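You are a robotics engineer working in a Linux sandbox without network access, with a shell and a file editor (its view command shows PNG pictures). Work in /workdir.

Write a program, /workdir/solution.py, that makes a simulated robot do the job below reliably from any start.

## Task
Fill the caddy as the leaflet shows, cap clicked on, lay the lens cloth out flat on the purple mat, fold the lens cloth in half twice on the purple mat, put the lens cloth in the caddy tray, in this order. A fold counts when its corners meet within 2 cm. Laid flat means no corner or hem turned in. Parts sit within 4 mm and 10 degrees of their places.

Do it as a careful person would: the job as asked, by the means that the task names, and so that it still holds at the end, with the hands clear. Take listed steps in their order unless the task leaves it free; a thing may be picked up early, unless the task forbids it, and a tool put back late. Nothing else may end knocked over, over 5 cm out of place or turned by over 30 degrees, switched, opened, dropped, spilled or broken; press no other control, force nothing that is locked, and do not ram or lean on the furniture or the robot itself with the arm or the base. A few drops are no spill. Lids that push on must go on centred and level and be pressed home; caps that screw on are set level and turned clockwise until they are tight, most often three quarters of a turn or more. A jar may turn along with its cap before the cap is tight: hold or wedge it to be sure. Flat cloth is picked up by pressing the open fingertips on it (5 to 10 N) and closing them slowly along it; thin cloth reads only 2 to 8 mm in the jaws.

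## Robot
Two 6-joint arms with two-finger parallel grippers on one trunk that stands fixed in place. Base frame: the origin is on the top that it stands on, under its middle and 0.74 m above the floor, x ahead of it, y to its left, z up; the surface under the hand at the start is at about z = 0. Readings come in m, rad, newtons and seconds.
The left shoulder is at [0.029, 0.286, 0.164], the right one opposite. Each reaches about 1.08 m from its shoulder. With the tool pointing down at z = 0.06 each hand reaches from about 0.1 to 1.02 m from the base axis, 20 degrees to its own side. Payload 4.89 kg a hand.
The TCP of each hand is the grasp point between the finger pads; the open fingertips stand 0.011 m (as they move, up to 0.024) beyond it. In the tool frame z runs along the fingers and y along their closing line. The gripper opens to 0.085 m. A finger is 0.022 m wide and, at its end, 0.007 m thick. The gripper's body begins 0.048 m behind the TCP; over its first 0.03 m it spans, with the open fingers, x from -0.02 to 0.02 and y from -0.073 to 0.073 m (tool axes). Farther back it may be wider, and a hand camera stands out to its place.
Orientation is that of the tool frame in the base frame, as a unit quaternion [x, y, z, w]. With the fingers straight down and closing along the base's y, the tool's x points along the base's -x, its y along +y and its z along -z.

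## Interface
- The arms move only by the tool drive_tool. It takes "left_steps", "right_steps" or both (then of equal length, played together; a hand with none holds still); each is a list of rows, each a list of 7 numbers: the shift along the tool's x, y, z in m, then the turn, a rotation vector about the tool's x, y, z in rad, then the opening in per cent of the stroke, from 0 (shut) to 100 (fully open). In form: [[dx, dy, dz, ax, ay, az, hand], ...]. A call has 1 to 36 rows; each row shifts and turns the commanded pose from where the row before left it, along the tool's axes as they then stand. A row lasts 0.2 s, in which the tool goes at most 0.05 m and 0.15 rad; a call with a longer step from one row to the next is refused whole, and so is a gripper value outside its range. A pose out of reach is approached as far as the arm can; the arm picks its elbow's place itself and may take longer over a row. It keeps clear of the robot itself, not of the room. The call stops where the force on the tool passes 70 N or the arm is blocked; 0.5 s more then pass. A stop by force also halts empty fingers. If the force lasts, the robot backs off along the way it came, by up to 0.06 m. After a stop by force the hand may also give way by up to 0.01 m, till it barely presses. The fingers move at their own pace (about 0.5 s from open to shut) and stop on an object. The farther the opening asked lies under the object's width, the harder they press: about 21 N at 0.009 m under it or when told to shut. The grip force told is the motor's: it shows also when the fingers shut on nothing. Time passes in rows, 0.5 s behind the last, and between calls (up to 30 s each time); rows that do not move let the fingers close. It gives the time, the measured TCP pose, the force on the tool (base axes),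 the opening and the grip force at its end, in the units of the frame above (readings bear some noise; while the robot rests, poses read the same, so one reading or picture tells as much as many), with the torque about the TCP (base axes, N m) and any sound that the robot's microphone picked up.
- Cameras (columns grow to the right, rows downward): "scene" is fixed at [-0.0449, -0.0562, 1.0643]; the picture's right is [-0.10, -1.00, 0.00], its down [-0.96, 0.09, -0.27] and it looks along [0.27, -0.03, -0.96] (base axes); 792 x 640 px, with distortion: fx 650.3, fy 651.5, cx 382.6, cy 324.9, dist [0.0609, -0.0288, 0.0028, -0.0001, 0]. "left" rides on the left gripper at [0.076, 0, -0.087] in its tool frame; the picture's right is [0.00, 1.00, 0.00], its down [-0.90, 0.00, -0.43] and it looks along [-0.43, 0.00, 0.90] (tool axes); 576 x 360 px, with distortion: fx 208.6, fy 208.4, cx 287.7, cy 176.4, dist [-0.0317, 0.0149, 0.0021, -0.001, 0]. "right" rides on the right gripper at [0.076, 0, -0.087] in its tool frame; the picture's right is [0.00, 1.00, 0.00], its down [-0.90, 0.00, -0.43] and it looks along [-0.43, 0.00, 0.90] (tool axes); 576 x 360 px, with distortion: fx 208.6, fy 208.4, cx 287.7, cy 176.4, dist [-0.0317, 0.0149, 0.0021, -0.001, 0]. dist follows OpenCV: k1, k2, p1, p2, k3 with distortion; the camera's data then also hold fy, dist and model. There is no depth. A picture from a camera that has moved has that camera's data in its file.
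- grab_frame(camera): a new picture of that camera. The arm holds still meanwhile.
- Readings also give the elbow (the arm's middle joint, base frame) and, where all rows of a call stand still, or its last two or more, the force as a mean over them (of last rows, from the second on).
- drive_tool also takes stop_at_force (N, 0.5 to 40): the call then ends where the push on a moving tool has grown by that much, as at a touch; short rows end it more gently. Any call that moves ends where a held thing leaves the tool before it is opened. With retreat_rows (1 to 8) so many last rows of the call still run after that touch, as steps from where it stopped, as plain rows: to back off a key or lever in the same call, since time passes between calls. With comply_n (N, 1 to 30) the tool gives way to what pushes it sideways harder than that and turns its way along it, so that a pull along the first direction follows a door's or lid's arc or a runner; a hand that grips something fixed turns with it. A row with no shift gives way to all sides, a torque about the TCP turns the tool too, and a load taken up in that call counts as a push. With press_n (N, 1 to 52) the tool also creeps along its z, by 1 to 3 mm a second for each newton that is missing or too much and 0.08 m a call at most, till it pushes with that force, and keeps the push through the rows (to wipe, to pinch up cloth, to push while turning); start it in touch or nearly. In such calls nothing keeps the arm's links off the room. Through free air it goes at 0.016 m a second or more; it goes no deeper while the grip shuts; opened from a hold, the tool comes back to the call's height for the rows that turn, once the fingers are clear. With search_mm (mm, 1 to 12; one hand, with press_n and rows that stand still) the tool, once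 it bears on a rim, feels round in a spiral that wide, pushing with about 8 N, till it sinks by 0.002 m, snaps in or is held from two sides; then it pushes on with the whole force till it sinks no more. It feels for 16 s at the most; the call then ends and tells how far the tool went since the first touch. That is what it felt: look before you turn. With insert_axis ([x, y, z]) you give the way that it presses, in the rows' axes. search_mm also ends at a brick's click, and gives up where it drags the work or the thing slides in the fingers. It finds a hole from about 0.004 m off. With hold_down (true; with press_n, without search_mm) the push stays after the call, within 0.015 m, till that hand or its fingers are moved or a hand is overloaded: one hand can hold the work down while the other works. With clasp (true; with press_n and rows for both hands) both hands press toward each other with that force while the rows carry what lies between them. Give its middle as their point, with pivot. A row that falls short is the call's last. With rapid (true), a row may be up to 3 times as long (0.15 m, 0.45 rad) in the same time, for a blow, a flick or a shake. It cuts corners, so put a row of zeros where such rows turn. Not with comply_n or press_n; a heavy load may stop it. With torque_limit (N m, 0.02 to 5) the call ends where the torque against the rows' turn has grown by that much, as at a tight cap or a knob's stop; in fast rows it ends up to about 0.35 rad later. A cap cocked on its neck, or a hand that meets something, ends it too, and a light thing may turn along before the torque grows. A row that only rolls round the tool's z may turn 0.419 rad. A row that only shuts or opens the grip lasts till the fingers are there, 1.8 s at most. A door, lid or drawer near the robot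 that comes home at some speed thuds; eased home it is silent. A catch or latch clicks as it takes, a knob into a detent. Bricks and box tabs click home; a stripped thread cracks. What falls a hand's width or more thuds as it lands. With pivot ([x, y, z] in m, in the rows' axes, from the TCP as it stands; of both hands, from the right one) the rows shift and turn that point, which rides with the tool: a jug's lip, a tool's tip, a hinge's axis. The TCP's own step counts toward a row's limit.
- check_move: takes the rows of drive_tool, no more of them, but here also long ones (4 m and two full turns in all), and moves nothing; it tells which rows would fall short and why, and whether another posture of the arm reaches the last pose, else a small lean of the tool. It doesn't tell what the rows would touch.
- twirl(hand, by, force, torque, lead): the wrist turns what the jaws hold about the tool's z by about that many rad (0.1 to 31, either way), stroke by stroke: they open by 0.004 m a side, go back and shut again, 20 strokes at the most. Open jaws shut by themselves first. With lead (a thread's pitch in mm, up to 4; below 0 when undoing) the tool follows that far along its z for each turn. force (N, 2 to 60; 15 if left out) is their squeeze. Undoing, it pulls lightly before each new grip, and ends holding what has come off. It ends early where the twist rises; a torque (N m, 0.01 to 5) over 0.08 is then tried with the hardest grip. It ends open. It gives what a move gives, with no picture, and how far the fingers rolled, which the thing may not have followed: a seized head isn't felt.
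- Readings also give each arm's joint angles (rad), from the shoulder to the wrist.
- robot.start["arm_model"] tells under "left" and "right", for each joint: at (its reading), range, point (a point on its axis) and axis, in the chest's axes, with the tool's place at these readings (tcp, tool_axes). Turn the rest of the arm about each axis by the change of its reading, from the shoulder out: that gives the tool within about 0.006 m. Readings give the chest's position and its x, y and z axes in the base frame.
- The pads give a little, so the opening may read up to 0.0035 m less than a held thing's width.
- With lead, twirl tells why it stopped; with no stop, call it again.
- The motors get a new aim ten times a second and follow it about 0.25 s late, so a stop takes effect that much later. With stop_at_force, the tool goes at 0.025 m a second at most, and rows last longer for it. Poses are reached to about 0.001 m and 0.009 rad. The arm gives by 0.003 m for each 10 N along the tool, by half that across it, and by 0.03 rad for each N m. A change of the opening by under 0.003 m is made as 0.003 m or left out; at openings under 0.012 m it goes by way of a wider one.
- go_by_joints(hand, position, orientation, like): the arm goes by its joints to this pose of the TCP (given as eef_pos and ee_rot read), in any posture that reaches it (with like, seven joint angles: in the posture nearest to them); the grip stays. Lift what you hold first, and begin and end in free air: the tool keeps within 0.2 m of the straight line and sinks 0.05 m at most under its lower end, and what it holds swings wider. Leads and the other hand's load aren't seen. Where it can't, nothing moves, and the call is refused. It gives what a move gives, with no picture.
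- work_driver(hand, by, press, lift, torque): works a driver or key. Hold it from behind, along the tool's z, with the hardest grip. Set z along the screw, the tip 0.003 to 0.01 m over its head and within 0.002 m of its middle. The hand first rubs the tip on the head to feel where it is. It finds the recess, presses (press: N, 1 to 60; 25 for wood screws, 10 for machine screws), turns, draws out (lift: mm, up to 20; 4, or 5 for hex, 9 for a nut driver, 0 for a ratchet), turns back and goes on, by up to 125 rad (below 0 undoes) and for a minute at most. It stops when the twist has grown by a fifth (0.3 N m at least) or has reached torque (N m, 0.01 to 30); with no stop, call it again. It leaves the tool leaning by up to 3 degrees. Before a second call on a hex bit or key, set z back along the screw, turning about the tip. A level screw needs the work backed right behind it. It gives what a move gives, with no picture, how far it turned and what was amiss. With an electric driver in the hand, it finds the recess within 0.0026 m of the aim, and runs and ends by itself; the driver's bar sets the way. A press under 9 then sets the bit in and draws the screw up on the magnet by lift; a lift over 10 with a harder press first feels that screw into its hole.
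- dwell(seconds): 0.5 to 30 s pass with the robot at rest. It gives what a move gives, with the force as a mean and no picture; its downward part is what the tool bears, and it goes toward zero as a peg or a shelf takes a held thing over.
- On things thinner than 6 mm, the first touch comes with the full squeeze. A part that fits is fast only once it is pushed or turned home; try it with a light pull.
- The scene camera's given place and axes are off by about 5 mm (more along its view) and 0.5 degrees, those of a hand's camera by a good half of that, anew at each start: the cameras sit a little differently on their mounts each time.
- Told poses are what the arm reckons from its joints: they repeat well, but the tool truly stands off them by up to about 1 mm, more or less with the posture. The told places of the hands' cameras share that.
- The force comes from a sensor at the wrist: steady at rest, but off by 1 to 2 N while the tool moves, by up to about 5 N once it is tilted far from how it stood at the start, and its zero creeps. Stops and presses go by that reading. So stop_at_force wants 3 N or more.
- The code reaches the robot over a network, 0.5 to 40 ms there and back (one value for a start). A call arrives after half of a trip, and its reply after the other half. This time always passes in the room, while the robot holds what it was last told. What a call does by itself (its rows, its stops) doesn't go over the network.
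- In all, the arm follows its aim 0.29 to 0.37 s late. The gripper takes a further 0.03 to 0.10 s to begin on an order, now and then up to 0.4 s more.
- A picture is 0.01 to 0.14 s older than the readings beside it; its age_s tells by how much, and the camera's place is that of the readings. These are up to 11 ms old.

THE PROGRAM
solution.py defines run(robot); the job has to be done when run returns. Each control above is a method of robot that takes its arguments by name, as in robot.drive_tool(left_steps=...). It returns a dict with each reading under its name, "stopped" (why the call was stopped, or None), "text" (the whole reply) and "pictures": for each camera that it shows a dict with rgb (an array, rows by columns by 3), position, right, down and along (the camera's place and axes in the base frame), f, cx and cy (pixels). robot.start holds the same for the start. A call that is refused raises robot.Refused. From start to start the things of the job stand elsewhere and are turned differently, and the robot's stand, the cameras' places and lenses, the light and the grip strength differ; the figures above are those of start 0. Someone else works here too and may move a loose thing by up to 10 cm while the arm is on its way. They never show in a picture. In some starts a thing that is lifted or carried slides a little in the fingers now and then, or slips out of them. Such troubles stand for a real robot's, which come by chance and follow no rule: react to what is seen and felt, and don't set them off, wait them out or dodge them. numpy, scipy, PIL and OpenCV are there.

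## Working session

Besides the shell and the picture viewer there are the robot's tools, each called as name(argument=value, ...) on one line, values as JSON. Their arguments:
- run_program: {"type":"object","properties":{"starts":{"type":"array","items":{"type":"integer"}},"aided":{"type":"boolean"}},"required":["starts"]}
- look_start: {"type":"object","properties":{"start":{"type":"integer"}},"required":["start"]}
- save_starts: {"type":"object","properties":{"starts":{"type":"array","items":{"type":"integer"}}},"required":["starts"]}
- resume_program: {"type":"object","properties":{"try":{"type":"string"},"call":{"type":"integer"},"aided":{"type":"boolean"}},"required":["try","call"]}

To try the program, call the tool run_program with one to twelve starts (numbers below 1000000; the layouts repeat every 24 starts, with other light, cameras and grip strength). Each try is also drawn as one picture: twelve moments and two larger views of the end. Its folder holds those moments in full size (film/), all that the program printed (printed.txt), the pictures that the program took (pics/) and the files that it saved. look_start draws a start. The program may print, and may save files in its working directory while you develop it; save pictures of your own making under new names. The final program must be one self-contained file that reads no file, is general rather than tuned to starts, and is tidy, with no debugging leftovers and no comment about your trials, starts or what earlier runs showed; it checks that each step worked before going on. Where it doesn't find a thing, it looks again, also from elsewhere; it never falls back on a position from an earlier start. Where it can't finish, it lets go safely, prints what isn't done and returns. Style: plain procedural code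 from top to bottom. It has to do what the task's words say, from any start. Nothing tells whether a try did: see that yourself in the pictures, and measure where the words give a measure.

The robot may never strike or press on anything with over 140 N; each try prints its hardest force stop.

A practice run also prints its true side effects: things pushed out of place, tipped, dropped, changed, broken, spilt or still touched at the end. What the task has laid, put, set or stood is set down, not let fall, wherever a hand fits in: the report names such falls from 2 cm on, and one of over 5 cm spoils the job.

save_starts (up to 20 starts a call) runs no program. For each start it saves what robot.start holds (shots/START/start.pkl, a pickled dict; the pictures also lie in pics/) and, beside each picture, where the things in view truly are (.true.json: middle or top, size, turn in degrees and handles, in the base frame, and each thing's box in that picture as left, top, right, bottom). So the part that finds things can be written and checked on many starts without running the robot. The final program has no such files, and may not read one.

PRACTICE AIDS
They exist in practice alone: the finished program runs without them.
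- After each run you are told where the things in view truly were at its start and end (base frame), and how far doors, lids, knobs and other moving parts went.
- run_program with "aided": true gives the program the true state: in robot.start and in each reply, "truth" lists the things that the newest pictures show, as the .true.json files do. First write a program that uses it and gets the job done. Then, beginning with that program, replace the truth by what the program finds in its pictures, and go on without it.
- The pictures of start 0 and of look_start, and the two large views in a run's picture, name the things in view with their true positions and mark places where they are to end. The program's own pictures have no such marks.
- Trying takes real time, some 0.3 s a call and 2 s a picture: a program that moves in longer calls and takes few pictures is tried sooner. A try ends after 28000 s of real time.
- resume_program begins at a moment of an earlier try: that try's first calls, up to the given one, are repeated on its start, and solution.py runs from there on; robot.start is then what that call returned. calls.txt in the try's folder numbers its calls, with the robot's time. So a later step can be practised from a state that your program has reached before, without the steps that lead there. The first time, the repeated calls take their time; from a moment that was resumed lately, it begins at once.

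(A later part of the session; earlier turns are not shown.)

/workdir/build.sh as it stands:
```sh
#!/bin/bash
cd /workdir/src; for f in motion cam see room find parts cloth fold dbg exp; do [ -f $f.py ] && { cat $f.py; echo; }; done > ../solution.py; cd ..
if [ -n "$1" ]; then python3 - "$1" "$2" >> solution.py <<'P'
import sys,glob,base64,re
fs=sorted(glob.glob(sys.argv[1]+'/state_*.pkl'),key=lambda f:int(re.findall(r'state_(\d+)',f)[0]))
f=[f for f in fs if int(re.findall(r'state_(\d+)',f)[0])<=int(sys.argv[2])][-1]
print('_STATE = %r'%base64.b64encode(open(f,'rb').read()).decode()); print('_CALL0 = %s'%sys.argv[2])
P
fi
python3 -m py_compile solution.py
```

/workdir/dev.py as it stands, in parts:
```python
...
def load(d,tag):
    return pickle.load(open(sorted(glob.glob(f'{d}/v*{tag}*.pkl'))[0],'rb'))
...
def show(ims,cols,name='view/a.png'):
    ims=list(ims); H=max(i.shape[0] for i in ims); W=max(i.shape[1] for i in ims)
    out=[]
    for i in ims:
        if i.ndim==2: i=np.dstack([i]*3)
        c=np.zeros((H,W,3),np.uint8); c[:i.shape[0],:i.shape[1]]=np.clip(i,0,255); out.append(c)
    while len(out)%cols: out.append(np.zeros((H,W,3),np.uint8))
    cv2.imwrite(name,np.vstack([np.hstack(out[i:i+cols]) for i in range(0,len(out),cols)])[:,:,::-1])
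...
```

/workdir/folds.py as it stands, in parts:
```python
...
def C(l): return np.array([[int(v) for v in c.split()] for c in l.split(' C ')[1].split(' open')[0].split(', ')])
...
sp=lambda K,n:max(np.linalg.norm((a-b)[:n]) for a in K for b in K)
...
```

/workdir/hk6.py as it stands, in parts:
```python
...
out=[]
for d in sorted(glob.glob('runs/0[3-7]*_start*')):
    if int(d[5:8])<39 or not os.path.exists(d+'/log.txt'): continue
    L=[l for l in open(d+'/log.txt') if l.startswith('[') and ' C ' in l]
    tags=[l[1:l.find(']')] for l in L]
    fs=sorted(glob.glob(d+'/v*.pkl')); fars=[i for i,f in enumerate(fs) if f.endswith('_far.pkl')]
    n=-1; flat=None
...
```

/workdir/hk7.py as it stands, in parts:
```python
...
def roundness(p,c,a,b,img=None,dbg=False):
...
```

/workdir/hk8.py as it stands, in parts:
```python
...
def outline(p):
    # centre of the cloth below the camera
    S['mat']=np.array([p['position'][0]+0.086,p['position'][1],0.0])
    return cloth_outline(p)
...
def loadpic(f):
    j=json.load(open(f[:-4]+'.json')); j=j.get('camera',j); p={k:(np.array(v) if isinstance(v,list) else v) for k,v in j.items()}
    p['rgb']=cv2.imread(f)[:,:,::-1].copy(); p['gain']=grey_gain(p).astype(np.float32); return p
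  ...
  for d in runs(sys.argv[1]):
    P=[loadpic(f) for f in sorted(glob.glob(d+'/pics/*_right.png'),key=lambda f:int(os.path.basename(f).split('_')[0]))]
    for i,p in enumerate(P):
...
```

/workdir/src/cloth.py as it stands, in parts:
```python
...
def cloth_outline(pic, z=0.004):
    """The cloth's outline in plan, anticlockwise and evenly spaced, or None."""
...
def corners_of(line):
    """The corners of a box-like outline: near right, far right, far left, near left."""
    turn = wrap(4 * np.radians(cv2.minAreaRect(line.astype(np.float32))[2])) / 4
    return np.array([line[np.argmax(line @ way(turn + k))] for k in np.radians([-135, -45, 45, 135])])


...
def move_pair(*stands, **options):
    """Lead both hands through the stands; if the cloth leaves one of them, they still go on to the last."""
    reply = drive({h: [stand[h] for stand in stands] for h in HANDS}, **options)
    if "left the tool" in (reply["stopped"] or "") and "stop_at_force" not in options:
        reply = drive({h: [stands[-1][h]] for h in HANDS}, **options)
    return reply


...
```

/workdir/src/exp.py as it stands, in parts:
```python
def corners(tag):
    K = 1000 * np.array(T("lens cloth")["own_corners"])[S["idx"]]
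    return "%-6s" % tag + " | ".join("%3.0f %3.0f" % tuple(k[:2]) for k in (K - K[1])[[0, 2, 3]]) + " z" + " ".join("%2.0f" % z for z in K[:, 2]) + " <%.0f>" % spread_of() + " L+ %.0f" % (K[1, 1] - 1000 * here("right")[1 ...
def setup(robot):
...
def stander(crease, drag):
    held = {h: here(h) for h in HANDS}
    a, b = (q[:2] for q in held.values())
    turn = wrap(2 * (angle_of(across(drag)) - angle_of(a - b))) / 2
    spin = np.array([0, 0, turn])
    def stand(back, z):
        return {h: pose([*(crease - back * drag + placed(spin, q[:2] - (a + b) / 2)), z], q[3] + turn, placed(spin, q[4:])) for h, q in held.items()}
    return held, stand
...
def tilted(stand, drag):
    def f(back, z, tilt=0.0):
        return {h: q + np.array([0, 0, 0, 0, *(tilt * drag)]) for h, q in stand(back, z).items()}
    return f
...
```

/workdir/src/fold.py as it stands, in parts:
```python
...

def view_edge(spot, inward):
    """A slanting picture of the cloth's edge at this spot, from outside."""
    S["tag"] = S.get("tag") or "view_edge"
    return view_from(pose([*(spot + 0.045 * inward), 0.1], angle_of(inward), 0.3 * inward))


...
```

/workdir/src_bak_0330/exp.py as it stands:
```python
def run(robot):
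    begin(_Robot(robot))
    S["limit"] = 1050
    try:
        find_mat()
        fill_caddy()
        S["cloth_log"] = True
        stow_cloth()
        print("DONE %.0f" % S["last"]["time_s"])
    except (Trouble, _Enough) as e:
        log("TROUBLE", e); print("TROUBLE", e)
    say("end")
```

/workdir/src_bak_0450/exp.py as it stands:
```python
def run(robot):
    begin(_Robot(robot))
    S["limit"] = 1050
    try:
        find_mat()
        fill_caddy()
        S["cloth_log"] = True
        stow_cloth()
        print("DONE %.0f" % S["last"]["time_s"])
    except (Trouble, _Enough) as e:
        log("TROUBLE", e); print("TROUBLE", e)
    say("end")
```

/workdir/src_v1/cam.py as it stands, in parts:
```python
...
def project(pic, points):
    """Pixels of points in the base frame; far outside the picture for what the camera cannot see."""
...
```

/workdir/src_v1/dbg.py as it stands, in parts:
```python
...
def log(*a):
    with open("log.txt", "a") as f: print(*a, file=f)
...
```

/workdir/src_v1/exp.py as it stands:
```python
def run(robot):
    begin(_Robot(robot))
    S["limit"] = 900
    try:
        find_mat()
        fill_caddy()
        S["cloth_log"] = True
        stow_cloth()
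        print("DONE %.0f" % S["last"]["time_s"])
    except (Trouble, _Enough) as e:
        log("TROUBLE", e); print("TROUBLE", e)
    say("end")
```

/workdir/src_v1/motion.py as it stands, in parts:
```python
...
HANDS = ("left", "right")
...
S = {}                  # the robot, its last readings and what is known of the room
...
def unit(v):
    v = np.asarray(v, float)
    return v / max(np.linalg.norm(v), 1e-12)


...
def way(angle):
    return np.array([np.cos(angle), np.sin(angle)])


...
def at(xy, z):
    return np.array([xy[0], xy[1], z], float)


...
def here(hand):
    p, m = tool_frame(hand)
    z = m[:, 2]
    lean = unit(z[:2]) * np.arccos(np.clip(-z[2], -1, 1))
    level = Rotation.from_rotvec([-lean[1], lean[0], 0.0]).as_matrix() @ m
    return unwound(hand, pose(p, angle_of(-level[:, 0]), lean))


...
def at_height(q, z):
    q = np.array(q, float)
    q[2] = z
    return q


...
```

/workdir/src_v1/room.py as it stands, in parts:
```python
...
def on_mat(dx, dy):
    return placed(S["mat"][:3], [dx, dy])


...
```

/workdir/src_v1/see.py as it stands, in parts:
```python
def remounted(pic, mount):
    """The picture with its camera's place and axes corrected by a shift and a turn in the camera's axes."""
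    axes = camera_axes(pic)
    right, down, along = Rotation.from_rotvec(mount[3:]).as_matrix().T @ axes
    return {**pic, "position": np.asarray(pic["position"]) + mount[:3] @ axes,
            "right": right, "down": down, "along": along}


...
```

```bash
cd /workdir; cat > hk9.py <<'E'
from hk8 import *
rows=[]
for d in sorted(glob.glob('runs/0[3-7]*_start*')):
    if int(d[5:8])<39 or not os.path.exists(d+'/log.txt'): continue
    L=[l for l in open(d+'/log.txt') if l.startswith('[') and ' C ' in l]
    tags=[l[1:l.find(']')] for l in L]
    fs=sorted(glob.glob(d+'/v*.pkl')); fars=[i for i,f in enumerate(fs) if f.endswith('_far.pkl')]
    n=-1; cur=None
    for i,t in enumerate(tags):
        K=C(L[i])
        if t=='far': n+=1; cur=dict(flat=K,above=fs[fars[n]-1],far=fs[fars[n]],id=d[5:8]+'_'+d.split('start')[-1]+L[i].split()[1]) if n<len(fars) else None
        if cur is None: continue
        if t=='strip':
            o=np.argsort(K[:,1]); cur['idx']=[*o[2:][np.argsort(K[o[2:],0])],*o[:2][np.argsort(K[o[:2],0])][::-1]]; cur['strip']=K
            cur['nstrip']=cur.get('nstrip',0)+1
        if t.startswith('hang') and 'strip' in cur: cur['hang']=K
        if t.startswith('hang') and 'strip' not in cur: cur['hang1']=K
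        if t=='quarter' and 'hang' in cur: cur['q']=K; rows.append(cur); cur=None
pickle.dump(rows,open('/tmp/uc.pkl','wb'))
out=[]
for o in rows:
    I=o['idx']; F=o['flat']/1000; k=I[3]
    p,t,r=pickle.load(open(o['above'],'rb')); p=remounted(p,p['mount'])
    c=F[k,:2]; a,b=unit(F[(k+1)%4,:2]-c),unit(F[k-1,:2]-c)
    rd=roundness(p,c-0.003*(a+b),a,b)
    h=o['hang'][I]; q=o['q'][I]; s=o['strip'][I]
    o['rd']=rd
    out.append((sp(q,2),'%-12s flatz %2d rd %4.1f | strip %3d %3d z%2d | hang U- %3d %3d %3d (U+ %3d %3d %3d) | q U+ %3d %3d L- %3d %3d U- %3d %3d <%2.0f>'%(o['id'],o['flat'][k,2],rd[1],*(s[3]-s[2])[:2],s[3,2],*(h[3]-h[2]),*(h[0]-h[1]),*(q[0]-q[1])[:2],*(q[2]-q[1])[:2],*(q[3]-q[1])[:2],sp(q,2))))
for _,l in sorted(out,reverse=True): print(l)
E
python3 hk9.py
```

```text
069_105#188  flatz  3 rd -1.8 | strip -13   4 z 6 | hang U- 108  69  24 (U+ 171  84  19) | q U+ 184 -31 L-  62  -8 U- 180 -35 <187>
039_74#325   flatz  6 rd -1.6 | strip  -4   7 z11 | hang U- 125 107  52 (U+ -28 -20 -27) | q U+ -25  25 L- -91 -32 U-  51 -31 <142>
069_110#212  flatz  9 rd -2.1 | strip  -2   2 z16 | hang U-  73  69  21 (U+  59  75  34) | q U+ 100 -67 L-   4 -16 U- 110 -58 <124>
066_101#262  flatz 10 rd -1.0 | strip  -6   5 z15 | hang U-  97  60  29 (U+  60  87  31) | q U+  71 -27 L- -22 -13 U-  80 -23 <102>
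069_105#396  flatz  9 rd -0.9 | strip  -4  -6 z20 | hang U- -18  -9  -1 (U+ -31  -4  -5) | q U+ -33   6 L- -77  17 U- -89  19 <91>
066_98#369   flatz  3 rd -0.1 | strip  -7   2 z 5 | hang U-  -4 -12  21 (U+  -2   3  10) | q U+   2  -4 L-  83  -9 U-  75 -47 <89>
039_69#316   flatz 13 rd  2.3 | strip -17  13 z20 | hang U- -23 -11   5 (U+ -27  -3  -2) | q U+ -25   8 L-  49 -28 U-   6 -57 <82>
066_90#304   flatz  5 rd  2.7 | strip  -3  -4 z15 | hang U-   6 -11 -24 (U+  -5 -11   5) | q U+  -5  -9 L- -16 -48 U-  -8  -9 <51>
039_70#330   flatz  3 rd -0.6 | strip  -5   6 z 5 | hang U-  -7 -39  16 (U+  -4  -1   7) | q U+  -5   2 L-   1  -1 U- -13 -43 <46>
066_96#340   flatz  3 rd  0.7 | strip  -8   3 z 7 | hang U- -29 -18   6 (U+ -10  15   9) | q U+ -11  -6 L-  -1  -2 U- -36 -17 <40>
051_85#193   flatz  3 rd  1.7 | strip  -6   2 z11 | hang U-  -8  -1   8 (U+  -3   1   6) | q U+  -4   2 L-   0   0 U- -10 -37 <39>
066_101#402  flatz  3 rd  0.9 | strip  -9  16 z 5 | hang U- -11  -1  17 (U+ -25   9  10) | q U+ -23  -3 L-   7  -5 U-   2 -33 <39>
039_88#217   flatz  3 rd  2.1 | strip  -2  -2 z14 | hang U-   1  -7  -5 (U+  -7   9  14) | q U+  -9  -3 L-  -9 -38 U-  -6  -1 <39>
066_92#185   flatz  3 rd -0.7 | strip  -4  -2 z 5 | hang U-  -7 -15   6 (U+  -3   2  14) | q U+  -5 -12 L-  -5  -3 U-  -6 -33 <34>
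039_61#187   flatz  3 rd -0.4 | strip  -6   3 z12 | hang U-   1   2  16 (U+ -10   8   7) | q U+  -9   4 L-   1  -3 U-   7 -24 <32>
069_104#162  flatz  4 rd  1.1 | strip  -1   2 z16 | hang U-  -5   2  -6 (U+ -21   0   3) | q U+ -24  -2 L- -21   1 U- -27   4 <27>
069_106#332  flatz  4 rd  2.8 | strip  -8  -1 z 9 | hang U- -11   0   0 (U+ -23  24   6) | q U+ -27   1 L-  -7  -3 U- -13  -3 <27>
066_100#186  flatz  8 rd -1.2 | strip  -3  -7 z14 | hang U-  12 -12  10 (U+   9   7  34) | q U+   7 -21 L- -10  -1 U-   0 -17 <26>
039_71#191   flatz 10 rd -2.5 | strip  -6   5 z14 | hang U-  -2  -6   9 (U+ -21   6   3) | q U+ -24   4 L-  -8   0 U- -11  -3 <24>
066_91#182   flatz 11 rd  0.6 | strip -10   2 z16 | hang U- -13 -25  14 (U+  -9   2   8) | q U+ -10  -2 L-  -1  -2 U- -18 -16 <24>
066_93#264   flatz  5 rd -1.0 | strip  -6  -2 z 9 | hang U-  -1  -9  -2 (U+ -13   6   7) | q U+ -14  -6 L- -21  -9 U- -16  -7 <23>
066_94#406   flatz  7 rd -1.0 | strip   0  -1 z17 | hang U-   4  -6   4 (U+ -23 -10   4) | q U+ -22  -3 L- -17   0 U-  -6  -6 <22>
066_96#199   flatz  3 rd -0.6 | strip  -6  -2 z 8 | hang U- -18   2   5 (U+ -13  -4  13) | q U+ -18  -9 L-  -5  -4 U- -20  -9 <22>
039_76#152   flatz  4 rd  0.0 | strip  -2   7 z 5 | hang U-  -7 -14  15 (U+ -11   5   5) | q U+  -3   2 L- -14  -4 U- -16 -14 <21>
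039_69#161   flatz  3 rd  0.1 | strip  -7   2 z 5 | hang U-  -6  -3   4 (U+ -27  19  19) | q U+ -19  -9 L- -12   0 U- -14  -5 <21>
069_110#391  flatz  3 rd  2.8 | strip  -7   0 z 5 | hang U-   3 -13  19 (U+ -13  -5  -7) | q U+ -11   3 L-   7   9 U-   8  -5 <21>
066_93#440   flatz  3 rd  0.1 | strip  -6   2 z 9 | hang U-   1 -15  10 (U+ -11  -5   4) | q U+ -13  -5 L-  -6  -8 U-  -8 -18 <20>
039_70#168   flatz  3 rd -0.7 | strip  -8  -2 z 6 | hang U-  -1   0   8 (U+  -3   3  10) | q U+ -12  -3 L-   4  -3 U-   5 -10 <18>
039_69#505   flatz 11 rd  2.2 | strip  -7   2 z10 | hang U-  -6  11  -4 (U+ -17  12  11) | q U+ -16  -6 L-  -9 -16 U- -17  -4 <18>
051_86#212   flatz  5 rd -0.3 | strip  -5   5 z11 | hang U-   1 -21  11 (U+   2  11   5) | q U+   3  -5 L-   8  -4 U-   3 -18 <18>
051_87#456   flatz  3 rd -0.1 | strip  -5   3 z 6 | hang U-  -4  -5   7 (U+ -17  11  14) | q U+ -14  -9 L-   2  -5 U-  -1 -14 <17>
039_56#198   flatz  3 rd  2.8 | strip  -2   9 z10 | hang U-  -3   0  -2 (U+ -11  -5   7) | q U+ -11  -5 L-  -9 -14 U-  -9  -5 <17>
051_89#205   flatz  3 rd  3.1 | strip  -6   4 z 9 | hang U-  -6  10   5 (U+ -14   7   4) | q U+  -8   1 L-   3  -1 U-  -1 -14 <17>
069_111#227  flatz  3 rd -1.4 | strip  -7   3 z 6 | hang U-   3  -2  12 (U+   5   7  15) | q U+   2 -13 L-   6  -1 U-  11 -12 <16>
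069_103#213  flatz  4 rd  0.5 | strip  -5   4 z 8 | hang U-   0 -20  16 (U+   3  13  15) | q U+   5 -11 L-   3   0 U-   3 -16 <16>
039_68#221   flatz  5 rd -1.3 | strip  -5   0 z13 | hang U-   1  -7  12 (U+  -6  14  12) | q U+  -8  -9 L-  -6  -2 U-   1 -16 <16>
069_114#187  flatz  3 rd  0.2 | strip  -6   5 z 7 | hang U-  -9   0  10 (U+  -3  -2   6) | q U+  -2  -7 L-  11   2 U-   4 -10 <16>
069_107#218  flatz  6 rd  0.1 | strip  -9  -1 z 8 | hang U-  -4  -1   2 (U+ -13   8   9) | q U+ -15  -4 L-  -5  -4 U-  -6  -7 <16>
066_100#350  flatz  3 rd  2.2 | strip  -7   3 z 6 | hang U-  -6   5   4 (U+ -14   9   9) | q U+ -15  -3 L-  -2  -1 U-  -6  -9 <15>
039_79#237   flatz  5 rd -1.0 | strip  -8   4 z 7 | hang U- -11   4   9 (U+  -3   8   9) | q U+  -3   1 L-  12  -1 U-   2 -10 <15>
051_77#258   flatz  4 rd  0.5 | strip  -9   0 z 9 | hang U- -11 -19   4 (U+   0  14  11) | q U+  -3  -7 L-   2  -7 U-  -6 -13 <14>
051_81#260   flatz  3 rd -0.4 | strip  -5   3 z 6 | hang U-   3  -1  16 (U+  -6   4  -6) | q U+  -3   6 L-  -2  14 U-   0   1 <14>
069_114#324  flatz  9 rd -2.5 | strip  -6   3 z16 | hang U-  -2 -17   3 (U+  -2  12  17) | q U+  -1 -14 L-  -2  -2 U-   1 -10 <14>
066_99#182   flatz  3 rd -0.0 | strip  -8   6 z 5 | hang U- -20 -10   7 (U+ -12   2   3) | q U+ -10  -2 L-   4  -2 U-  -5 -12 <14>
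066_102#200  flatz 12 rd -1.1 | strip  -7   5 z15 | hang U- -13   1   6 (U+ -10  14  17) | q U+  -7 -10 L-   0  -2 U-  -8 -11 <14>
051_75#217   flatz  7 rd -1.9 | strip  -8   0 z11 | hang U-   2 -12   6 (U+  -9  -2   6) | q U+  -8  -2 L- -12   2 U- -10  -9 <13>
039_74#481   flatz  3 rd  0.5 | strip  -8   3 z 9 | hang U-   4 -26   9 (U+  -2  17  12) | q U+  -8  -7 L- -10  -2 U-  -3 -13 <13>
069_113#167  flatz  3 rd  1.3 | strip  -7   2 z 5 | hang U-  -3  -1  10 (U+  -7   3   5) | q U+  -6  -3 L-   1  -1 U-   2 -13 <13>
039_72#195   flatz  3 rd -1.3 | strip  -5   1 z 6 | hang U-   6   2  13 (U+ -11  -2   8) | q U+ -13  -2 L-  -4   1 U-  -2  -9 <13>
069_104#316  flatz 11 rd -0.1 | strip  -7   5 z17 | hang U- -14  -7   7 (U+  -1  -1   3) | q U+  -7  -1 L-   5   1 U-  -6  -6 <13>
051_82#428   flatz 10 rd  1.0 | strip -10   4 z15 | hang U-  -8  -9   7 (U+ -10  18   5) | q U+ -13  -1 L-  -6   3 U-  -9  -2 <13>
051_84#177   flatz  5 rd -0.3 | strip  -6   1 z 7 | hang U-  -7  -4   4 (U+  -9  17   7) | q U+  -7  -2 L-  -4  -1 U- -10  -7 <12>
069_109#219  flatz  7 rd  0.1 | strip -13  -5 z12 | hang U-  -9  -6   2 (U+  -5  10  12) | q U+  -5  -8 L-  -4  -1 U-  -2 -12 <12>
051_78#194   flatz  8 rd -0.7 | strip  -6   4 z13 | hang U-  -5 -12  14 (U+   7  -1  12) | q U+   3  -1 L-   8  -1 U-   5 -11 <12>
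066_95#179   flatz  5 rd -0.8 | strip  -8   5 z 7 | hang U-  -7   0   9 (U+ -13  -1   1) | q U+ -12  -1 L-  -8   1 U-  -8  -9 <12>
069_112#176  flatz  4 rd -1.0 | strip  -9  -1 z 8 | hang U- -10 -13   4 (U+   0  -3   5) | q U+  -3  -5 L-   0  -1 U-  -9  -7 <11>
051_82#262   flatz 10 rd  1.0 | strip  -4   4 z11 | hang U-  -2 -16   7 (U+   5   0  -7) | q U+  -3   8 L-  -9   7 U- -10   3 <11>
039_57#176   flatz  7 rd -0.0 | strip  -7   4 z10 | hang U- -15   3   7 (U+ -13   5   7) | q U+  -6   0 L-   5  -3 U-  -3  -6 <11>
039_71#426   flatz  3 rd  0.4 | strip -10   7 z 9 | hang U- -11   0  13 (U+   6  29  13) | q U+   0  -5 L-   5  -2 U-   1 -11 <11>
069_106#173  flatz  3 rd -0.1 | strip  -7   1 z 6 | hang U-  -7  -1   9 (U+  -6   5  12) | q U+  -5  -8 L-   3  -1 U-   1  -8 <11>
051_75#404   flatz  3 rd -0.0 | strip  -3   5 z 5 | hang U-   1  -8  12 (U+  -6  14  13) | q U+  -8  -4 L-  -4  -3 U-  -5  -9 <10>
051_80#167   flatz  3 rd  1.5 | strip  -2  -1 z15 | hang U-   1  -4  -8 (U+  -3   7  10) | q U+   1  -4 L-   0  -8 U-  -5  -4 < 8>
069_108#197  flatz  3 rd  0.2 | strip  -8   0 z 5 | hang U-  -3  -2   3 (U+  -6  -1   1) | q U+  -5  -1 L-  -5   0 U-  -4  -1 < 5>
```

```bash
cd /workdir; cat > hk10.py <<'E'
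from hk8 import *
rows=pickle.load(open('/tmp/uc.pkl','rb'))
bad=['039_70#330','066_96#340','051_85#193','066_101#402','066_92#185','039_61#187']
def ld(f):
    p,t,r=pickle.load(open(f,'rb')); return remounted(p,p['mount'])
def patch(p,c,half,scale):
    u,v=project(p,np.array(c)); M=np.array([[scale,0,half-scale*u],[0,scale,half-scale*v]])
    return cv2.warpAffine(p['rgb'],M,(2*half,2*half),flags=cv2.INTER_CUBIC)
def norm(im): return np.clip(im*(230/np.percentile(im[...,0],90)),0,255).astype(np.uint8)
ims=[];good=[]
for o in rows:
    I=o['idx']; k=I[3]; q=o['q'][I]
    if o['id'] in bad or (o['flat'][k,2]==3 and sp(q,2)<18):
        d=os.path.dirname(o['far']); fs=sorted(glob.glob(d+'/v*.pkl')); i=fs.index(o['far'])+1
        while 'view_edge' in fs[i+1]: i+=1
        c=o['flat'][k]/1000; c2=o['strip'][k]/1000
        col=np.vstack([norm(patch(ld(o['above']),c+[-.01,.01,0],70,5)),norm(patch(ld(o['far']),c+[-.01,.01,0],70,4)),norm(patch(ld(fs[i]),c2+[-.005,.01,0],70,2))])
        cv2.putText(col,o['id'],(2,12),0,.4,(255,255,255))
        (ims if o['id'] in bad else good).append(col)
for n in (115,122,123):
    d=glob.glob('runs/071_start%d*'%n)[0]
    P=[loadpic(f) for f in sorted(glob.glob(d+'/pics/*_right.png'),key=lambda f:int(os.path.basename(f).split('_')[0]))]
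    i=[i for i,p in enumerate(P) if i and abs(P[i-1]['position'][2]-0.447)<0.005 and 0.19<p['position'][2]<0.215 and p['along'][0]>0.8][-1]
    c=at(corners_of(outline(P[i-1]))[1],0.004); j=i+1
    while P[j+1]['position'][2]<0.3: j+=1
    c2=at(corners_of(cloth_outline(P[j]))[1],0.004)
    col=np.vstack([norm(patch(P[i-1],c+[-.012,.012,0],70,5)),norm(patch(P[i],c+[-.012,.012,0],70,4)),norm(patch(P[j],c2+[-.015,.012,0],70,2))])
    cv2.putText(col,str(n),(2,12),0,.4,(255,255,255)); ims.append(col)
show(ims+[np.zeros((5,5,3))]*(12-len(ims))+good[:12],12)
E
python3 hk10.py
```

```text
/workdir/hk10.py:9: RuntimeWarning: divide by zero encountered in scalar divide
  def norm(im): return np.clip(im*(230/np.percentile(im[...,0],90)),0,255).astype(np.uint8)
/workdir/hk10.py:9: RuntimeWarning: invalid value encountered in multiply
  def norm(im): return np.clip(im*(230/np.percentile(im[...,0],90)),0,255).astype(np.uint8)
/workdir/hk10.py:9: RuntimeWarning: invalid value encountered in cast
  def norm(im): return np.clip(im*(230/np.percentile(im[...,0],90)),0,255).astype(np.uint8)
```

View /workdir/view/a.png

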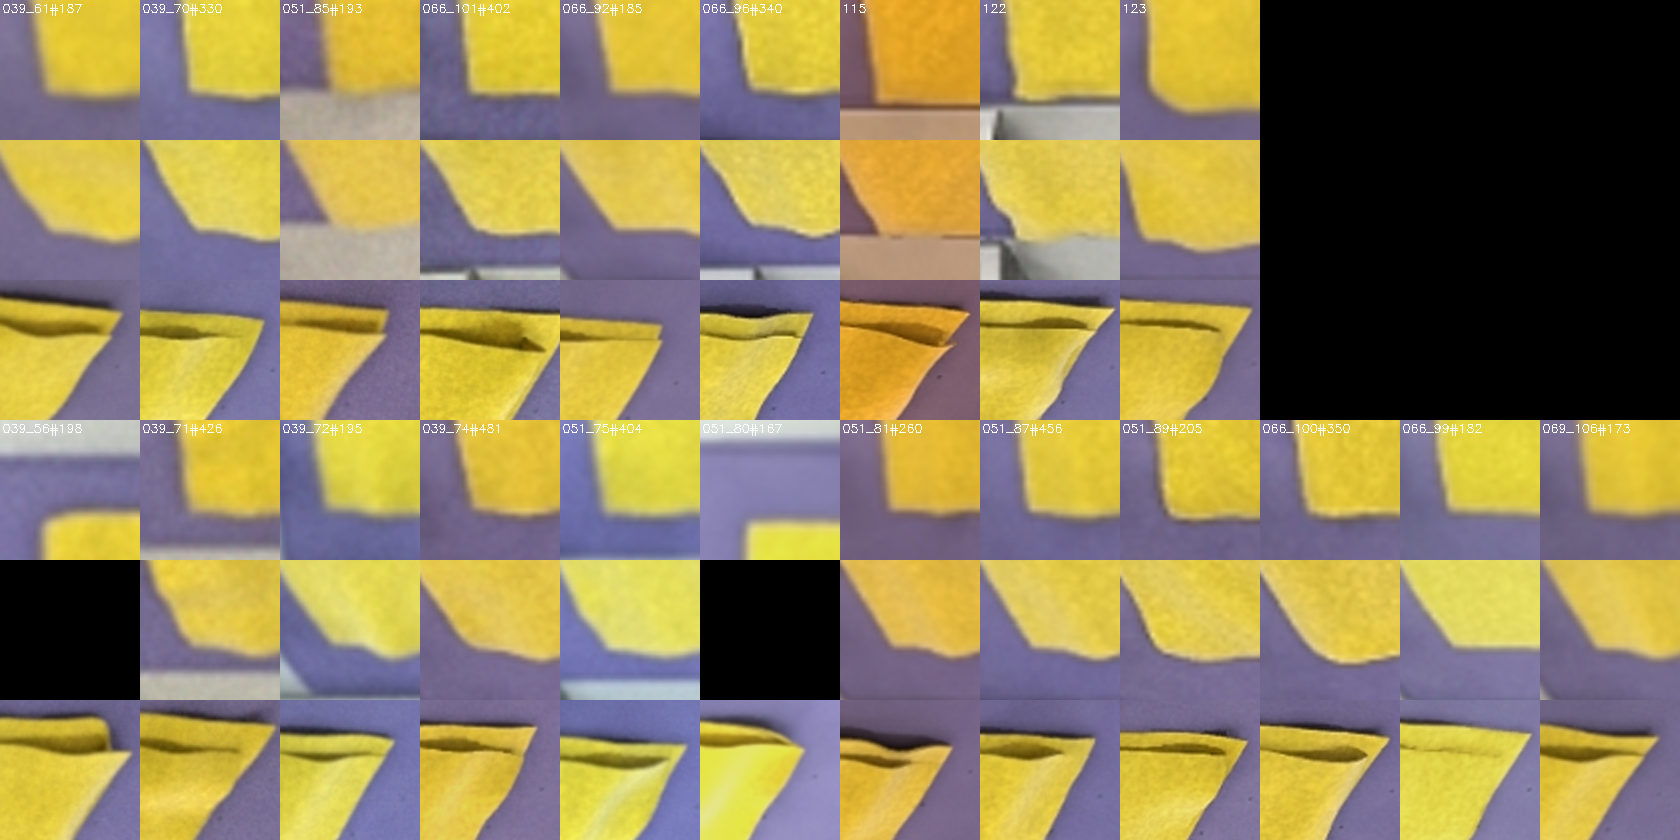

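```bash
cd /workdir; cat > hk11.py <<'E'
import glob,os,numpy as np
from folds import C
held=[];free=[];H=[]
for d in sorted(glob.glob('runs/0[3-7]*_start*')):
    if int(d[5:8])<39 or not os.path.exists(d+'/log.txt'): continue
    A=open(d+'/log.txt').read().split('\n'); hist={k:'' for k in range(4)}
    for i,l in enumerate(A):
        if not l.startswith('[') or ' C ' not in l: continue
        t=l[1:l.find(']')]; K=C(l)
        if t=='taut':
            for k in range(4): hist[k]+='H' if K[k,2]>220 else '-'
        if t=='quarter':
            for k in range(4): hist[k]+='q'
        if t=='far':
            for k in range(4): (held if hist[k].endswith('H') else free).append((K[k,2],hist[k]))
            if A[i+1].startswith('HEIGHTS'):
                h=[float(x) for x in A[i+1].split('[')[1].strip(']').split()]
                f=np.argsort(K[:,0])[2:]; f=f[np.argsort(K[f,1])]; H+=[(K[f[0],2],h[0],0),(K[f[1],2],h[1],1)]
print('held',sorted(int(z) for z,h in held)); print('free',sorted(int(z) for z,h in free)); print('never',sorted(int(z) for z,h in free if 'H' not in h and 'q' not in h))
for z in range(3,20): print(z,sorted(h for a,h,k in H if a==z and k==0),'|',sorted(h for a,h,k in H if a==z and k==1))
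E
python3 hk11.py; for d in runs/07[2-9]_*; do echo $d; cat $d/printed.txt | head -30; done
```

```text
held [3, 3, 3, 3, 3, 3, 3, 3, 3, 3, 3, 3, 3, 3, 3, 3, 3, 3, 3, 3, 3, 3, 3, 3, 3, 3, 3, 3, 3, 3, 3, 3, 3, 3, 3, 3, 3, 3, 3, 3, 3, 3, 3, 3, 3, 3, 3, 3, 3, 3, 3, 3, 3, 3, 3, 3, 3, 3, 3, 3, 3, 3, 3, 3, 3, 3, 3, 3, 3, 3, 3, 4, 4, 4, 4, 4, 4, 4, 4, 4, 4, 4, 4, 4, 4, 4, 4, 4, 4, 5, 5, 5, 5, 5, 5, 5, 5, 5, 5, 5, 5, 5, 5, 5, 5, 5, 5, 5, 6, 6, 6, 6, 6, 6, 6, 6, 6, 7, 7, 7, 7, 7, 7, 8, 8, 8, 8, 8, 8, 8, 8, 9, 9, 9, 9, 10, 10, 10, 11, 11, 11, 11, 12, 12, 17, 17, 20, 20]
free [3, 3, 3, 3, 3, 3, 3, 3, 3, 3, 3, 3, 3, 3, 3, 3, 3, 3, 3, 3, 3, 3, 3, 3, 3, 3, 3, 3, 3, 3, 3, 3, 3, 3, 3, 3, 3, 3, 3, 3, 3, 3, 3, 3, 3, 3, 3, 3, 3, 3, 3, 3, 3, 3, 3, 3, 3, 3, 3, 3, 3, 3, 3, 3, 3, 3, 3, 3, 3, 3, 4, 4, 4, 4, 4, 5, 5, 5, 5, 5, 5, 5, 5, 5, 5, 5, 5, 5, 5, 6, 6, 6, 6, 6, 6, 6, 6, 6, 6, 7, 7, 7, 7, 7, 7, 7, 7, 7, 8, 8, 8, 8, 8, 8, 8, 8, 9, 9, 9, 9, 9, 9, 9, 10, 10, 10, 10, 10, 10, 10, 11, 11, 11, 11, 11, 12, 12, 12, 13, 13, 13, 14, 14, 14, 16, 17, 18, 18]
never [3, 3, 3, 3, 3, 3, 3, 3, 3, 3, 3, 3, 3, 3, 3, 3, 3, 3, 4, 4, 4, 5, 6, 6, 8, 9, 9, 13, 14, 18]
3 [-10.7, -3.1, -2.8, -2.0, -2.0, -1.6, -1.5, -1.3, -1.2, -0.5, -0.5, -0.5, -0.3, -0.2, -0.1, -0.1, 0.3, 0.3, 0.9, 0.9, 1.0, 1.0, 1.4, 1.7, 2.2, 2.3, 2.3, 3.1, 3.9, 4.4, 5.0, 5.8, 9.0, 13.7] | [-2.4, -2.0, -1.3, -1.3, -0.8, -0.4, -0.3, -0.2, -0.1, 0.1, 0.7, 1.2, 1.3, 1.6, 1.7, 1.9, 2.3, 2.9, 3.1, 3.4, 3.6, 3.8, 4.6, 4.6, 5.1, 6.0, 6.3, 6.5, 6.8, 7.7, 8.1, 10.4]
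4 [1.8, 2.2, 2.3, 2.4, 2.8, 2.9] | [-1.9, 0.3, 0.7, 2.0, 2.5, 2.7, 2.9, 3.5]
5 [-4.3, -0.4, 0.5, 1.0, 2.5, 2.7, 3.5, 4.0] | [0.5, 3.2, 3.8, 4.5]
6 [2.1, 5.9, 8.7] | [2.7, 4.2, 5.1, 5.3, 5.3, 5.3, 6.3, 7.1]
7 [4.2, 4.5, 4.6, 7.4] | [3.4, 4.8, 7.6]
8 [7.6, 8.9] | [4.7, 5.5, 7.2, 7.7, 8.6]
9 [7.8, 7.9, 8.5, 12.5] | [7.0, 8.0, 10.3]
10 [4.2, 8.9, 9.2, 9.5, 10.2] | [3.2]
11 [10.2, 10.6, 14.6] | [8.5, 11.0, 11.6]
12 [10.1, 13.3] | [9.0, 9.8]
13 [10.4] | [13.1]
14 [] | [10.4]
15 [] | []
16 [] | [14.4]
17 [] | []
18 [17.9] | [18.1]
19 [] | []
runs/072_start85
old     6  -1 |   5   0 |  -4 -38 z 5  6  3  5 <39> L+ 410 126 F -2 5 8 0 0 2
rel     5  -2 |   5  -2 |  -5 -39 z 5  6  3  5 <39> L+ 411 126 F -1 1 -0 -0 0 2
 0.131399322503741
press   4  -2 |   4  -2 |  -5 -39 z 5  6  3  4 <39> L+ 412 126 F -2 0 5 -0 -0 2
drag    9   3 |  14  11 |   8 -21 z 7 15  6  4 <33> L+ 398 107 F 1 2 4 2 2 3
drag   12   5 |  20  17 |  14 -13 z 9 18  6  4 <31> L+ 384 91 F 1 0 3 4 5 6
drag   11   5 |  20  18 |  14 -12 z 9 18  5  4 <31> L+ 373 78 F 1 1 4 5 6 7
end     6  -1 |  13   7 |   5 -24 z 8 12  3  4 <32> L+ 379 85 F -1 -1 -0 -0 0 -1
runs/073_start123
held   -8   2 |   0 -243 | -12 -238 z13 12  3  5 <245> L+ 119 w 2.0 2.4
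hang   -8   1 |   0 -35 | -25 -23 z22 22 20 24 <37> L+ 16
a      -8   3 |  -1  -9 | -28 -30 z10 11  3 14 <41> L+ 66
b      -8   3 |  -2  -5 | -29 -27 z11 12  3 11 <40> L+ 87
laid   -9   2 |   7   0 | -23 -14 z16 16  3  5 <33> L+ 121
rel    -7   2 |   7   0 | -24 -15 z15 14  3  5 <34> L+ 123
True scoop  -4   2 |   7  -2 | -24 -17 z14 13  3  5 <34> L+ 130 w 3.3
up80   -4   1 |   6  -2 | -25 -17 z14 13  3  5 <34> L+ 100
up110  -4   1 |   6  -4 | -26 -18 z11 10  3  6 <35> L+ 80
up130  -4   2 |   6  -6 | -26 -19 z 9  8  3 10 <35> L+ 63
up145  -3   2 |   6  -9 | -26 -19 z 8  8  3 16 <34> L+ 45
dn125  -3   2 |   5  -7 | -28 -20 z10 10  3 10 <35> L+ 64
dn100  -3   2 |   6  -3 | -27 -19 z14 13  3  6 <37> L+ 86
dn75   -3   1 |   6  -2 | -26 -18 z15 14  3  5 <36> L+ 101
tray   -2   0 |   5  -2 | -25 -17 z16 14  5  7 <34> L+ 119
runs/074_start123
Traceback (most recent call last):
  File "solution.py", line 1951, in run
    setup(robot)
    ~~~~~^^^^^^^
  File "solution.py", line 1922, in setup
    S["mat"] = np.array([*m["top"][:2], np.radians(m["yaw"] + 90), 0.336, 0.36])
                          ~^^^^^^^
TypeError: 'NoneType' object is not subscriptable
runs/075_start123
held   -8   2 |   0 -243 | -12 -238 z13 12  3  5 <245> L+ 119 w 2.0 2.4
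z90    -8   0 |   1 -203 | -12 -197 z10 10  3  5 <203> L+ 100
z120   -7   0 |   1 -149 | -12 -144 z 9  8  3  5 <149> L+ 73
z145   -8   1 |   0 -85 | -15 -82 z 9  8  3  9 <86> L+ 38
z170   -8   0 |   0 -35 | -23 -24 z22 22 20 23 <36> L+ 12
hang   -9   1 |   0 -36 | -24 -25 z22 21 20 23 <38> L+ 14
runs/076_start123
held   -8   2 |   0 -243 | -12 -238 z13 12  3  5 <245> L+ 119 w 2.0 2.4
rel    -6   2 |   0 -246 | -12 -240 z11 10  3  5 <248> L+ 121
iron   -6   2 |   0 -246 | -11 -240 z10 10  3  4 <248> L+ 224 28.1 [1.  0.6 2.5]
iron   -6   2 |   0 -246 |  -9 -240 z10 10  3  4 <248> L+ 232 28.3 [-0.2  0.   3.6]
True held   -7   0 |   1 -209 | -13 -206 z12 11  3  5 <209> L+ 102
hang   -4   2 |   0 -25 | -24 -12 z39 40 34 42 <27> L+ 17
a      -5   2 |  -1 -18 | -20 -37 z10 11  3 10 <42> L+ 42
b      -5   3 |   1  -4 | -19 -24 z11 11  3 14 <31> L+ 69
laid   -4   2 |   1   3 | -22 -17 z15 13  3  8 <30> L+ 105
runs/077_start115
held   -3 -11 | -12 -242 | -23 -244 z12  8  6  6 <245> L+ 118 w 1.9 1.9
hang   -4   4 |  -7 -23 |  -5 -22 z36 22 19 36 <27> L+ 19
a      -6  -9 |  -9 -11 |  -8 -48 z11  8  3  3 <49> L+ 64
b      -6  -8 | -10  -6 |  -7 -35 z14  7  3 13 <36> L+ 88
laid   -5 -11 | -12  -2 |  -8 -35 z17  6  3  4 <36> L+ 126
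rel    -4 -10 | -11  -3 |  -8 -37 z18  5  3  6 <38> L+ 128
True scoop  -4 -11 | -12  -2 | -10 -37 z21  8  3  9 <38> L+ 129 w 3.1
up80   -4 -11 | -12  -1 | -12 -37 z 9  6  3  5 <39> L+ 100
up110  -4 -10 | -13  -1 | -13 -37 z10  5  3 14 <39> L+ 81
up130  -3 -12 | -12   0 | -11 -27 z14  6  3 15 <29> L+ 58
up145  -4 -13 | -12  -4 | -11 -39 z21  6  3  9 <41> L+ 36
dn125  -4 -17 | -11  -1 | -10 -29 z14  7  3 15 <31> L+ 65
dn100  -2 -16 | -11  -3 | -10 -31 z15 10  3 15 <33> L+ 91
dn75   -2 -16 | -12   0 | -13 -37 z10  7  3  5 <39> L+ 100
tray   -1 -17 | -12   2 | -13 -35 z17 11  5  7 <37> L+ 103
runs/078_start115
held   -3 -11 | -12 -242 | -23 -244 z12  8  6  6 <245> L+ 118 w 1.9 1.9
rel    -3 -10 | -12 -242 | -23 -245 z10  8  6  4 <246> L+ 119
iron   -3 -10 | -12 -242 | -23 -245 z10  8  6  4 <246> L+ 198 33.4 [-0.2  0.1  0.7]
iron   -3 -10 | -12 -242 | -24 -246 z10  8  6  4 <247> L+ 215 33.2 [-0.2 -0.1  1.2]
iron   -3 -10 | -12 -242 | -21 -249 z10  8  3  3 <250> L+ 229 33.0 [0.2 0.  0.9]
True held   -2 -12 |  -6 -237 | -15 -242 z11  8  5  4 <242> L+ 118
hang    4  -2 | -11 -25 | -18 -48 z42 22 19 27 <51> L+ 15
a       1 -14 | -11  -9 | -10 -54 z12  7  3  3 <55> L+ 59
b       2 -15 | -12  -5 |  -7 -36 z10  6  3 12 <37> L+ 87
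laid    2 -16 | -14  -2 |  -8 -31 z10  8  3  4 <32> L+ 124
runs/079_start115
held   -3 -11 | -12 -242 | -23 -244 z12  8  6  6 <245> L+ 118 w 1.9 1.9
hang   -6  10 | -11 -15 |  -6 -15 z34 23 22 44 <25> L+ -21
a      -6  -1 | -10 -18 |  -8 -16 z32 21 20 42 <21> L+ -20
b      -7  -5 | -11 -14 |  -9 -63 z10  7  3 15 <64> L+ 70
c      -6  -6 | -11 -10 |  -4 -59 z11  7  3  6 <59> L+ 105
laid   -6  -7 | -15  -2 |  -7 -48 z11  7  3  5 <49> L+ 123
```

```bash
cd /workdir; cat exp_base.py > src/exp.py; cat >> src/exp.py <<'E'
def run(robot):
    setup(robot)
    drag = way(S["mat"][2] - np.pi / 2)
    held, stand = stander(on_mat(-0.02, -0.06), drag); st = tilted(stand, drag)
    V = {"down": [[(0.21, 0.15), (0.14, 0.135)], [(0.14, 0.11)], [(0.14, 0.085)], [(0.11, 0.055)], [(0.06, 0.035), (0.0, 0.031)]],
         "back": [[(0.21, 0.15), (0.14, 0.135)], [(0.165, 0.115)], [(0.18, 0.09)], [(0.13, 0.06)], [(0.06, 0.035), (0.0, 0.031)]],
         "short": [[(0.22, 0.15), (0.2, 0.13)], [(0.195, 0.11)], [(0.185, 0.085)], [(0.15, 0.055)], [(0.1, 0.035), (0.0, 0.031)]],
         "usual": [[(0.21, 0.15), (0.14, 0.13)], [(0.09, 0.11)], [(0.02, 0.05), (0.0, 0.031)]]}
    for name, stages in V.items():
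        move_pair({h: at_height(here(h), 0.17) for h in HANDS}, stand(0.24, 0.17), step=0.03, hold=2); print(name); print(corners("hang"))
        for s in stages:
            move_pair(*[st(*p) for p in s], step=0.02); print(corners("%d" % (1000 * s[-1][1])))
E
./build.sh
```

```text
(no output)
```

resume_program(try="071_start115", call=282, aided=true)

```text
start 115: the program ran to its end; ended at 563 s after 22 calls; force stops 0; side effects: polishing cloth is still touched; picture: runs/081_start115/film.png
truly, at the start (base frame, m): dust brush middle [0.118, 0.187, 0.007], turned 9.0 degrees; swab tube middle [0.32, 0.17, 0.036], turned 148.0 degrees; mist bottle middle [0.549, 0.225, 0.05], turned 96.0 degrees; mist bottle cap middle [0.267, 0.285, 0.013], turned -67.0 degrees; lens cloth middle [-0.029, 0.253, 0.019], its own corners [[0.06, 0.197, 0.001], [0.061, 0.273, 0.013], [-0.104, 0.279, -0.012], [-0.083, 0.165, 0.001]], 26% lying open; purple mat top [0.33, -0.04, 0.002], turned -90.0 degrees; caddy tray top [0.272, -0.332, 0.004], turned -90.0 degrees; leaflet middle [0.597, -0.407, 0.133], turned -89.0 degrees; thumb nut middle [0.435, 0.44, 0.009], turned -90.0 degrees; top pad middle [0.37, 0.415, 0.006], turned -90.0 degrees; thumb nut middle [0.435, 0.492, 0.009], turned -90.0 degrees; cleaning caddy middle [0.3, -0.332, 0.01], turned -90.0 degrees; thumb nut middle [0.435, 0.544, 0.009], turned -90.0 degrees; pressure plate middle [0.245, 0.43, 0.02], turned -90.0 degrees; new screen middle [0.37, 0.558, 0.01], turned -90.0 degrees; leaflet middle [0.586, 0.63, 0.133], turned -90.0 degrees
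truly, at the end (base frame, m): dust brush middle [0.394, -0.333, 0.022], turned -90.0 degrees; swab tube middle [0.393, -0.407, 0.04], turned 88.0 degrees; mist bottle middle [0.394, -0.256, 0.054], turned 51.0 degrees; mist bottle cap middle [0.394, -0.256, 0.094], turned -126.0 degrees; lens cloth middle [0.307, -0.041, 0.007], its own corners [[0.377, 0.023, 0.012], [0.372, 0.025, 0.004], [0.371, 0.021, 0.003], [0.374, 0.011, 0.018]], 25% lying open; purple mat top [0.33, -0.04, 0.002], turned -90.0 degrees; caddy tray top [0.272, -0.332, 0.004], turned -90.0 degrees; cleaning caddy middle [0.3, -0.332, 0.01], turned -90.0 degrees; leaflet middle [0.597, -0.407, 0.133], turned -89.0 degrees
held   -3 -11 | -12 -242 | -23 -244 z12  8  6  6 <245> L+ 118 w 1.9 1.9
down
hang   -4  12 |  -8 -16 |  -6 -14 z35 20 19 36 <28> L+ 8
135    -4  -7 |  -8  -8 |  -8 -54 z13  8  3  3 <55> L+ 57
110    -4  -9 |  -9  -5 |  -8 -55 z 9  9  3 12 <56> L+ 54
85     -4 -10 |  -9  -5 |  -8 -53 z14 10  3  3 <54> L+ 54
55     -5 -10 |  -9  -4 |  -8 -52 z16  8  3  3 <53> L+ 83
31     -5 -11 |  -7   1 | -11  -4 z17 10  3  3 <12> L+ 123
back
hang   -1   0 |  -5 -15 |  -5 -14 z34 19 17 30 <16> L+ 12
135    -2 -10 |  -9  -6 |  -6 -46 z13  8  3  3 <46> L+ 56
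115    -3 -10 | -10  -2 |  -7 -43 z 9  9  3  5 <44> L+ 27
90     -3 -10 | -10  -2 |  -6 -43 z 9  9  3  3 <43> L+ 12
60     -6 -12 | -10  -1 |  -6 -41 z20  9  3  3 <41> L+ 60
31     -4 -10 |  -9   4 |  -6 -26 z15  9  3  3 <30> L+ 118
short
hang    0  -2 |  -6 -16 |  -8 -19 z38 24 19 33 <21> L+ 26
130    -2  -4 |  -9  -4 | -12 -32 z 9  8  3  3 <34> L+ 29
110    -3  -3 |  -9  -4 | -11 -34 z10  9  3  3 <36> L+ 35
85     -3  -5 |  -8  -4 | -10 -34 z16 10  3  3 <35> L+ 44
55     -4  -5 |  -9  -3 | -10 -34 z17 10  3  3 <35> L+ 80
31     -4  -9 |  -8   5 | -13   2 z17 11  3  3 <15> L+ 119
usual
hang    1  -1 |  -3 -17 |  -5 -18 z36 22 18 30 <19> L+ 21
130    -3  -8 | -10  -3 |  -7 -34 z14  9  3  3 <35> L+ 58
110    -3  -9 | -10  -1 |  -7 -18 z14  7  3  3 <19> L+ 79
31     -3 -12 |  -5   2 |  -6  -2 z18 12  4  3 <14> L+ 122
```

resume_program(try="071_start123", call=301, aided=true)

```text
start 123: the program ran to its end; ended at 607 s after 22 calls; force stops 0; side effects: polishing cloth is still touched; picture: runs/082_start123/film.png
truly, at the start (base frame, m): dust brush middle [0.438, 0.175, 0.007], turned -121.0 degrees; swab tube middle [0.224, 0.145, 0.036], turned 155.0 degrees; mist bottle middle [0.3, 0.14, 0.05], turned 97.0 degrees; mist bottle cap middle [0.162, 0.276, 0.013], turned -120.0 degrees; lens cloth middle [0.086, 0.16, 0.017], its own corners [[0.177, 0.115, 0.001], [0.164, 0.2, 0.015], [0.027, 0.153, 0.001], [0.049, 0.06, 0.001]], 26% lying open; purple mat top [0.38, -0.09, 0.002], turned -90.0 degrees; caddy tray top [0.322, -0.382, 0.004], turned -90.0 degrees; leaflet middle [0.645, -0.45, 0.133], turned -90.0 degrees; cleaning caddy middle [0.35, -0.382, 0.01], turned -90.0 degrees; thumb nut middle [0.485, 0.39, 0.009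], turned -90.0 degrees; top pad middle [0.42, 0.365, 0.006], turned -90.0 degrees; thumb nut middle [0.485, 0.442, 0.009], turned -90.0 degrees
truly, at the end (base frame, m): dust brush middle [0.446, -0.386, 0.022], turned -91.0 degrees; swab tube middle [0.446, -0.459, 0.04], turned 124.0 degrees; mist bottle middle [0.448, -0.31, 0.054], turned 40.0 degrees; mist bottle cap middle [0.448, -0.31, 0.094], turned 154.0 degrees; lens cloth middle [0.352, -0.09, 0.008], its own corners [[0.431, -0.026, 0.003], [0.394, -0.041, 0.004], [0.412, -0.028, 0.016], [0.417, -0.027, 0.015]], 25% lying open; purple mat top [0.38, -0.09, 0.002], turned -90.0 degrees; caddy tray top [0.325, -0.383, 0.004], turned -91.0 degrees; cleaning caddy middle [0.353, -0.383, 0.01], turned -91.0 degrees; leaflet middle [0.645, -0.45, 0.133], turned -90.0 degrees
held   -8   2 |   0 -243 | -12 -238 z13 12  3  5 <245> L+ 119 w 2.0 2.4
down
hang   -8   1 |   0 -38 | -24 -26 z23 22 19 23 <40> L+ 22
135    -7   3 |  -1  -8 | -29 -24 z10 11  3 15 <38> L+ 60
110    -8   2 |  -2  -7 | -28 -27 z10  9  3 10 <39> L+ 59
85     -8   2 |  -2  -6 | -28 -27 z12 11  3  9 <39> L+ 58
55     -8   2 |  -2  -6 | -28 -27 z12 10  3  9 <39> L+ 88
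31     -7   1 |  10   0 | -23 -14 z15 14  3  5 <36> L+ 123
back
hang   -5   0 |   3 -20 | -37 -19 z24 23 16 29 <42> L+ 30
135    -4   0 |   3  -5 | -34 -27 z10  8  3 13 <43> L+ 63
115    -4  -1 |   3  -3 | -34 -29 z12 10  3  6 <45> L+ 36
90     -4   0 |   3  -2 | -34 -28 z12 11  3  5 <45> L+ 20
60     -4   0 |   2  -1 | -35 -27 z13 11  3  5 <45> L+ 68
31     -4  -5 |   9   4 | -26 -13 z13 17  3  4 <39> L+ 122
short
hang   -6   1 |  11 -24 | -27 -20 z20 21 15 27 <38> L+ 18
130    -4   3 |  11 -17 | -25 -33 z 4  4  4 11 <42> L+ 44
110    -4   4 |  13 -17 | -25 -35 z 9  8  3  7 <44> L+ 48
85     -4   5 |  13 -14 | -25 -35 z11  9  3  6 <45> L+ 58
55     -4   6 |  13 -14 | -25 -35 z 9  7  3  6 <46> L+ 94
31     -4  -3 |  13   2 | -24 -14 z15 16  3  4 <40> L+ 122
usual
hang   -6   0 |  11 -26 | -28 -20 z20 21 16 28 <39> L+ 19
130    -4   2 |  12  -4 | -27 -26 z10  9  3 11 <45> L+ 67
110    -4   2 |  13  -2 | -26 -21 z13 12  3  6 <43> L+ 84
31     -5  -1 |  14   1 | -23 -14 z16 15  3  4 <40> L+ 122
```

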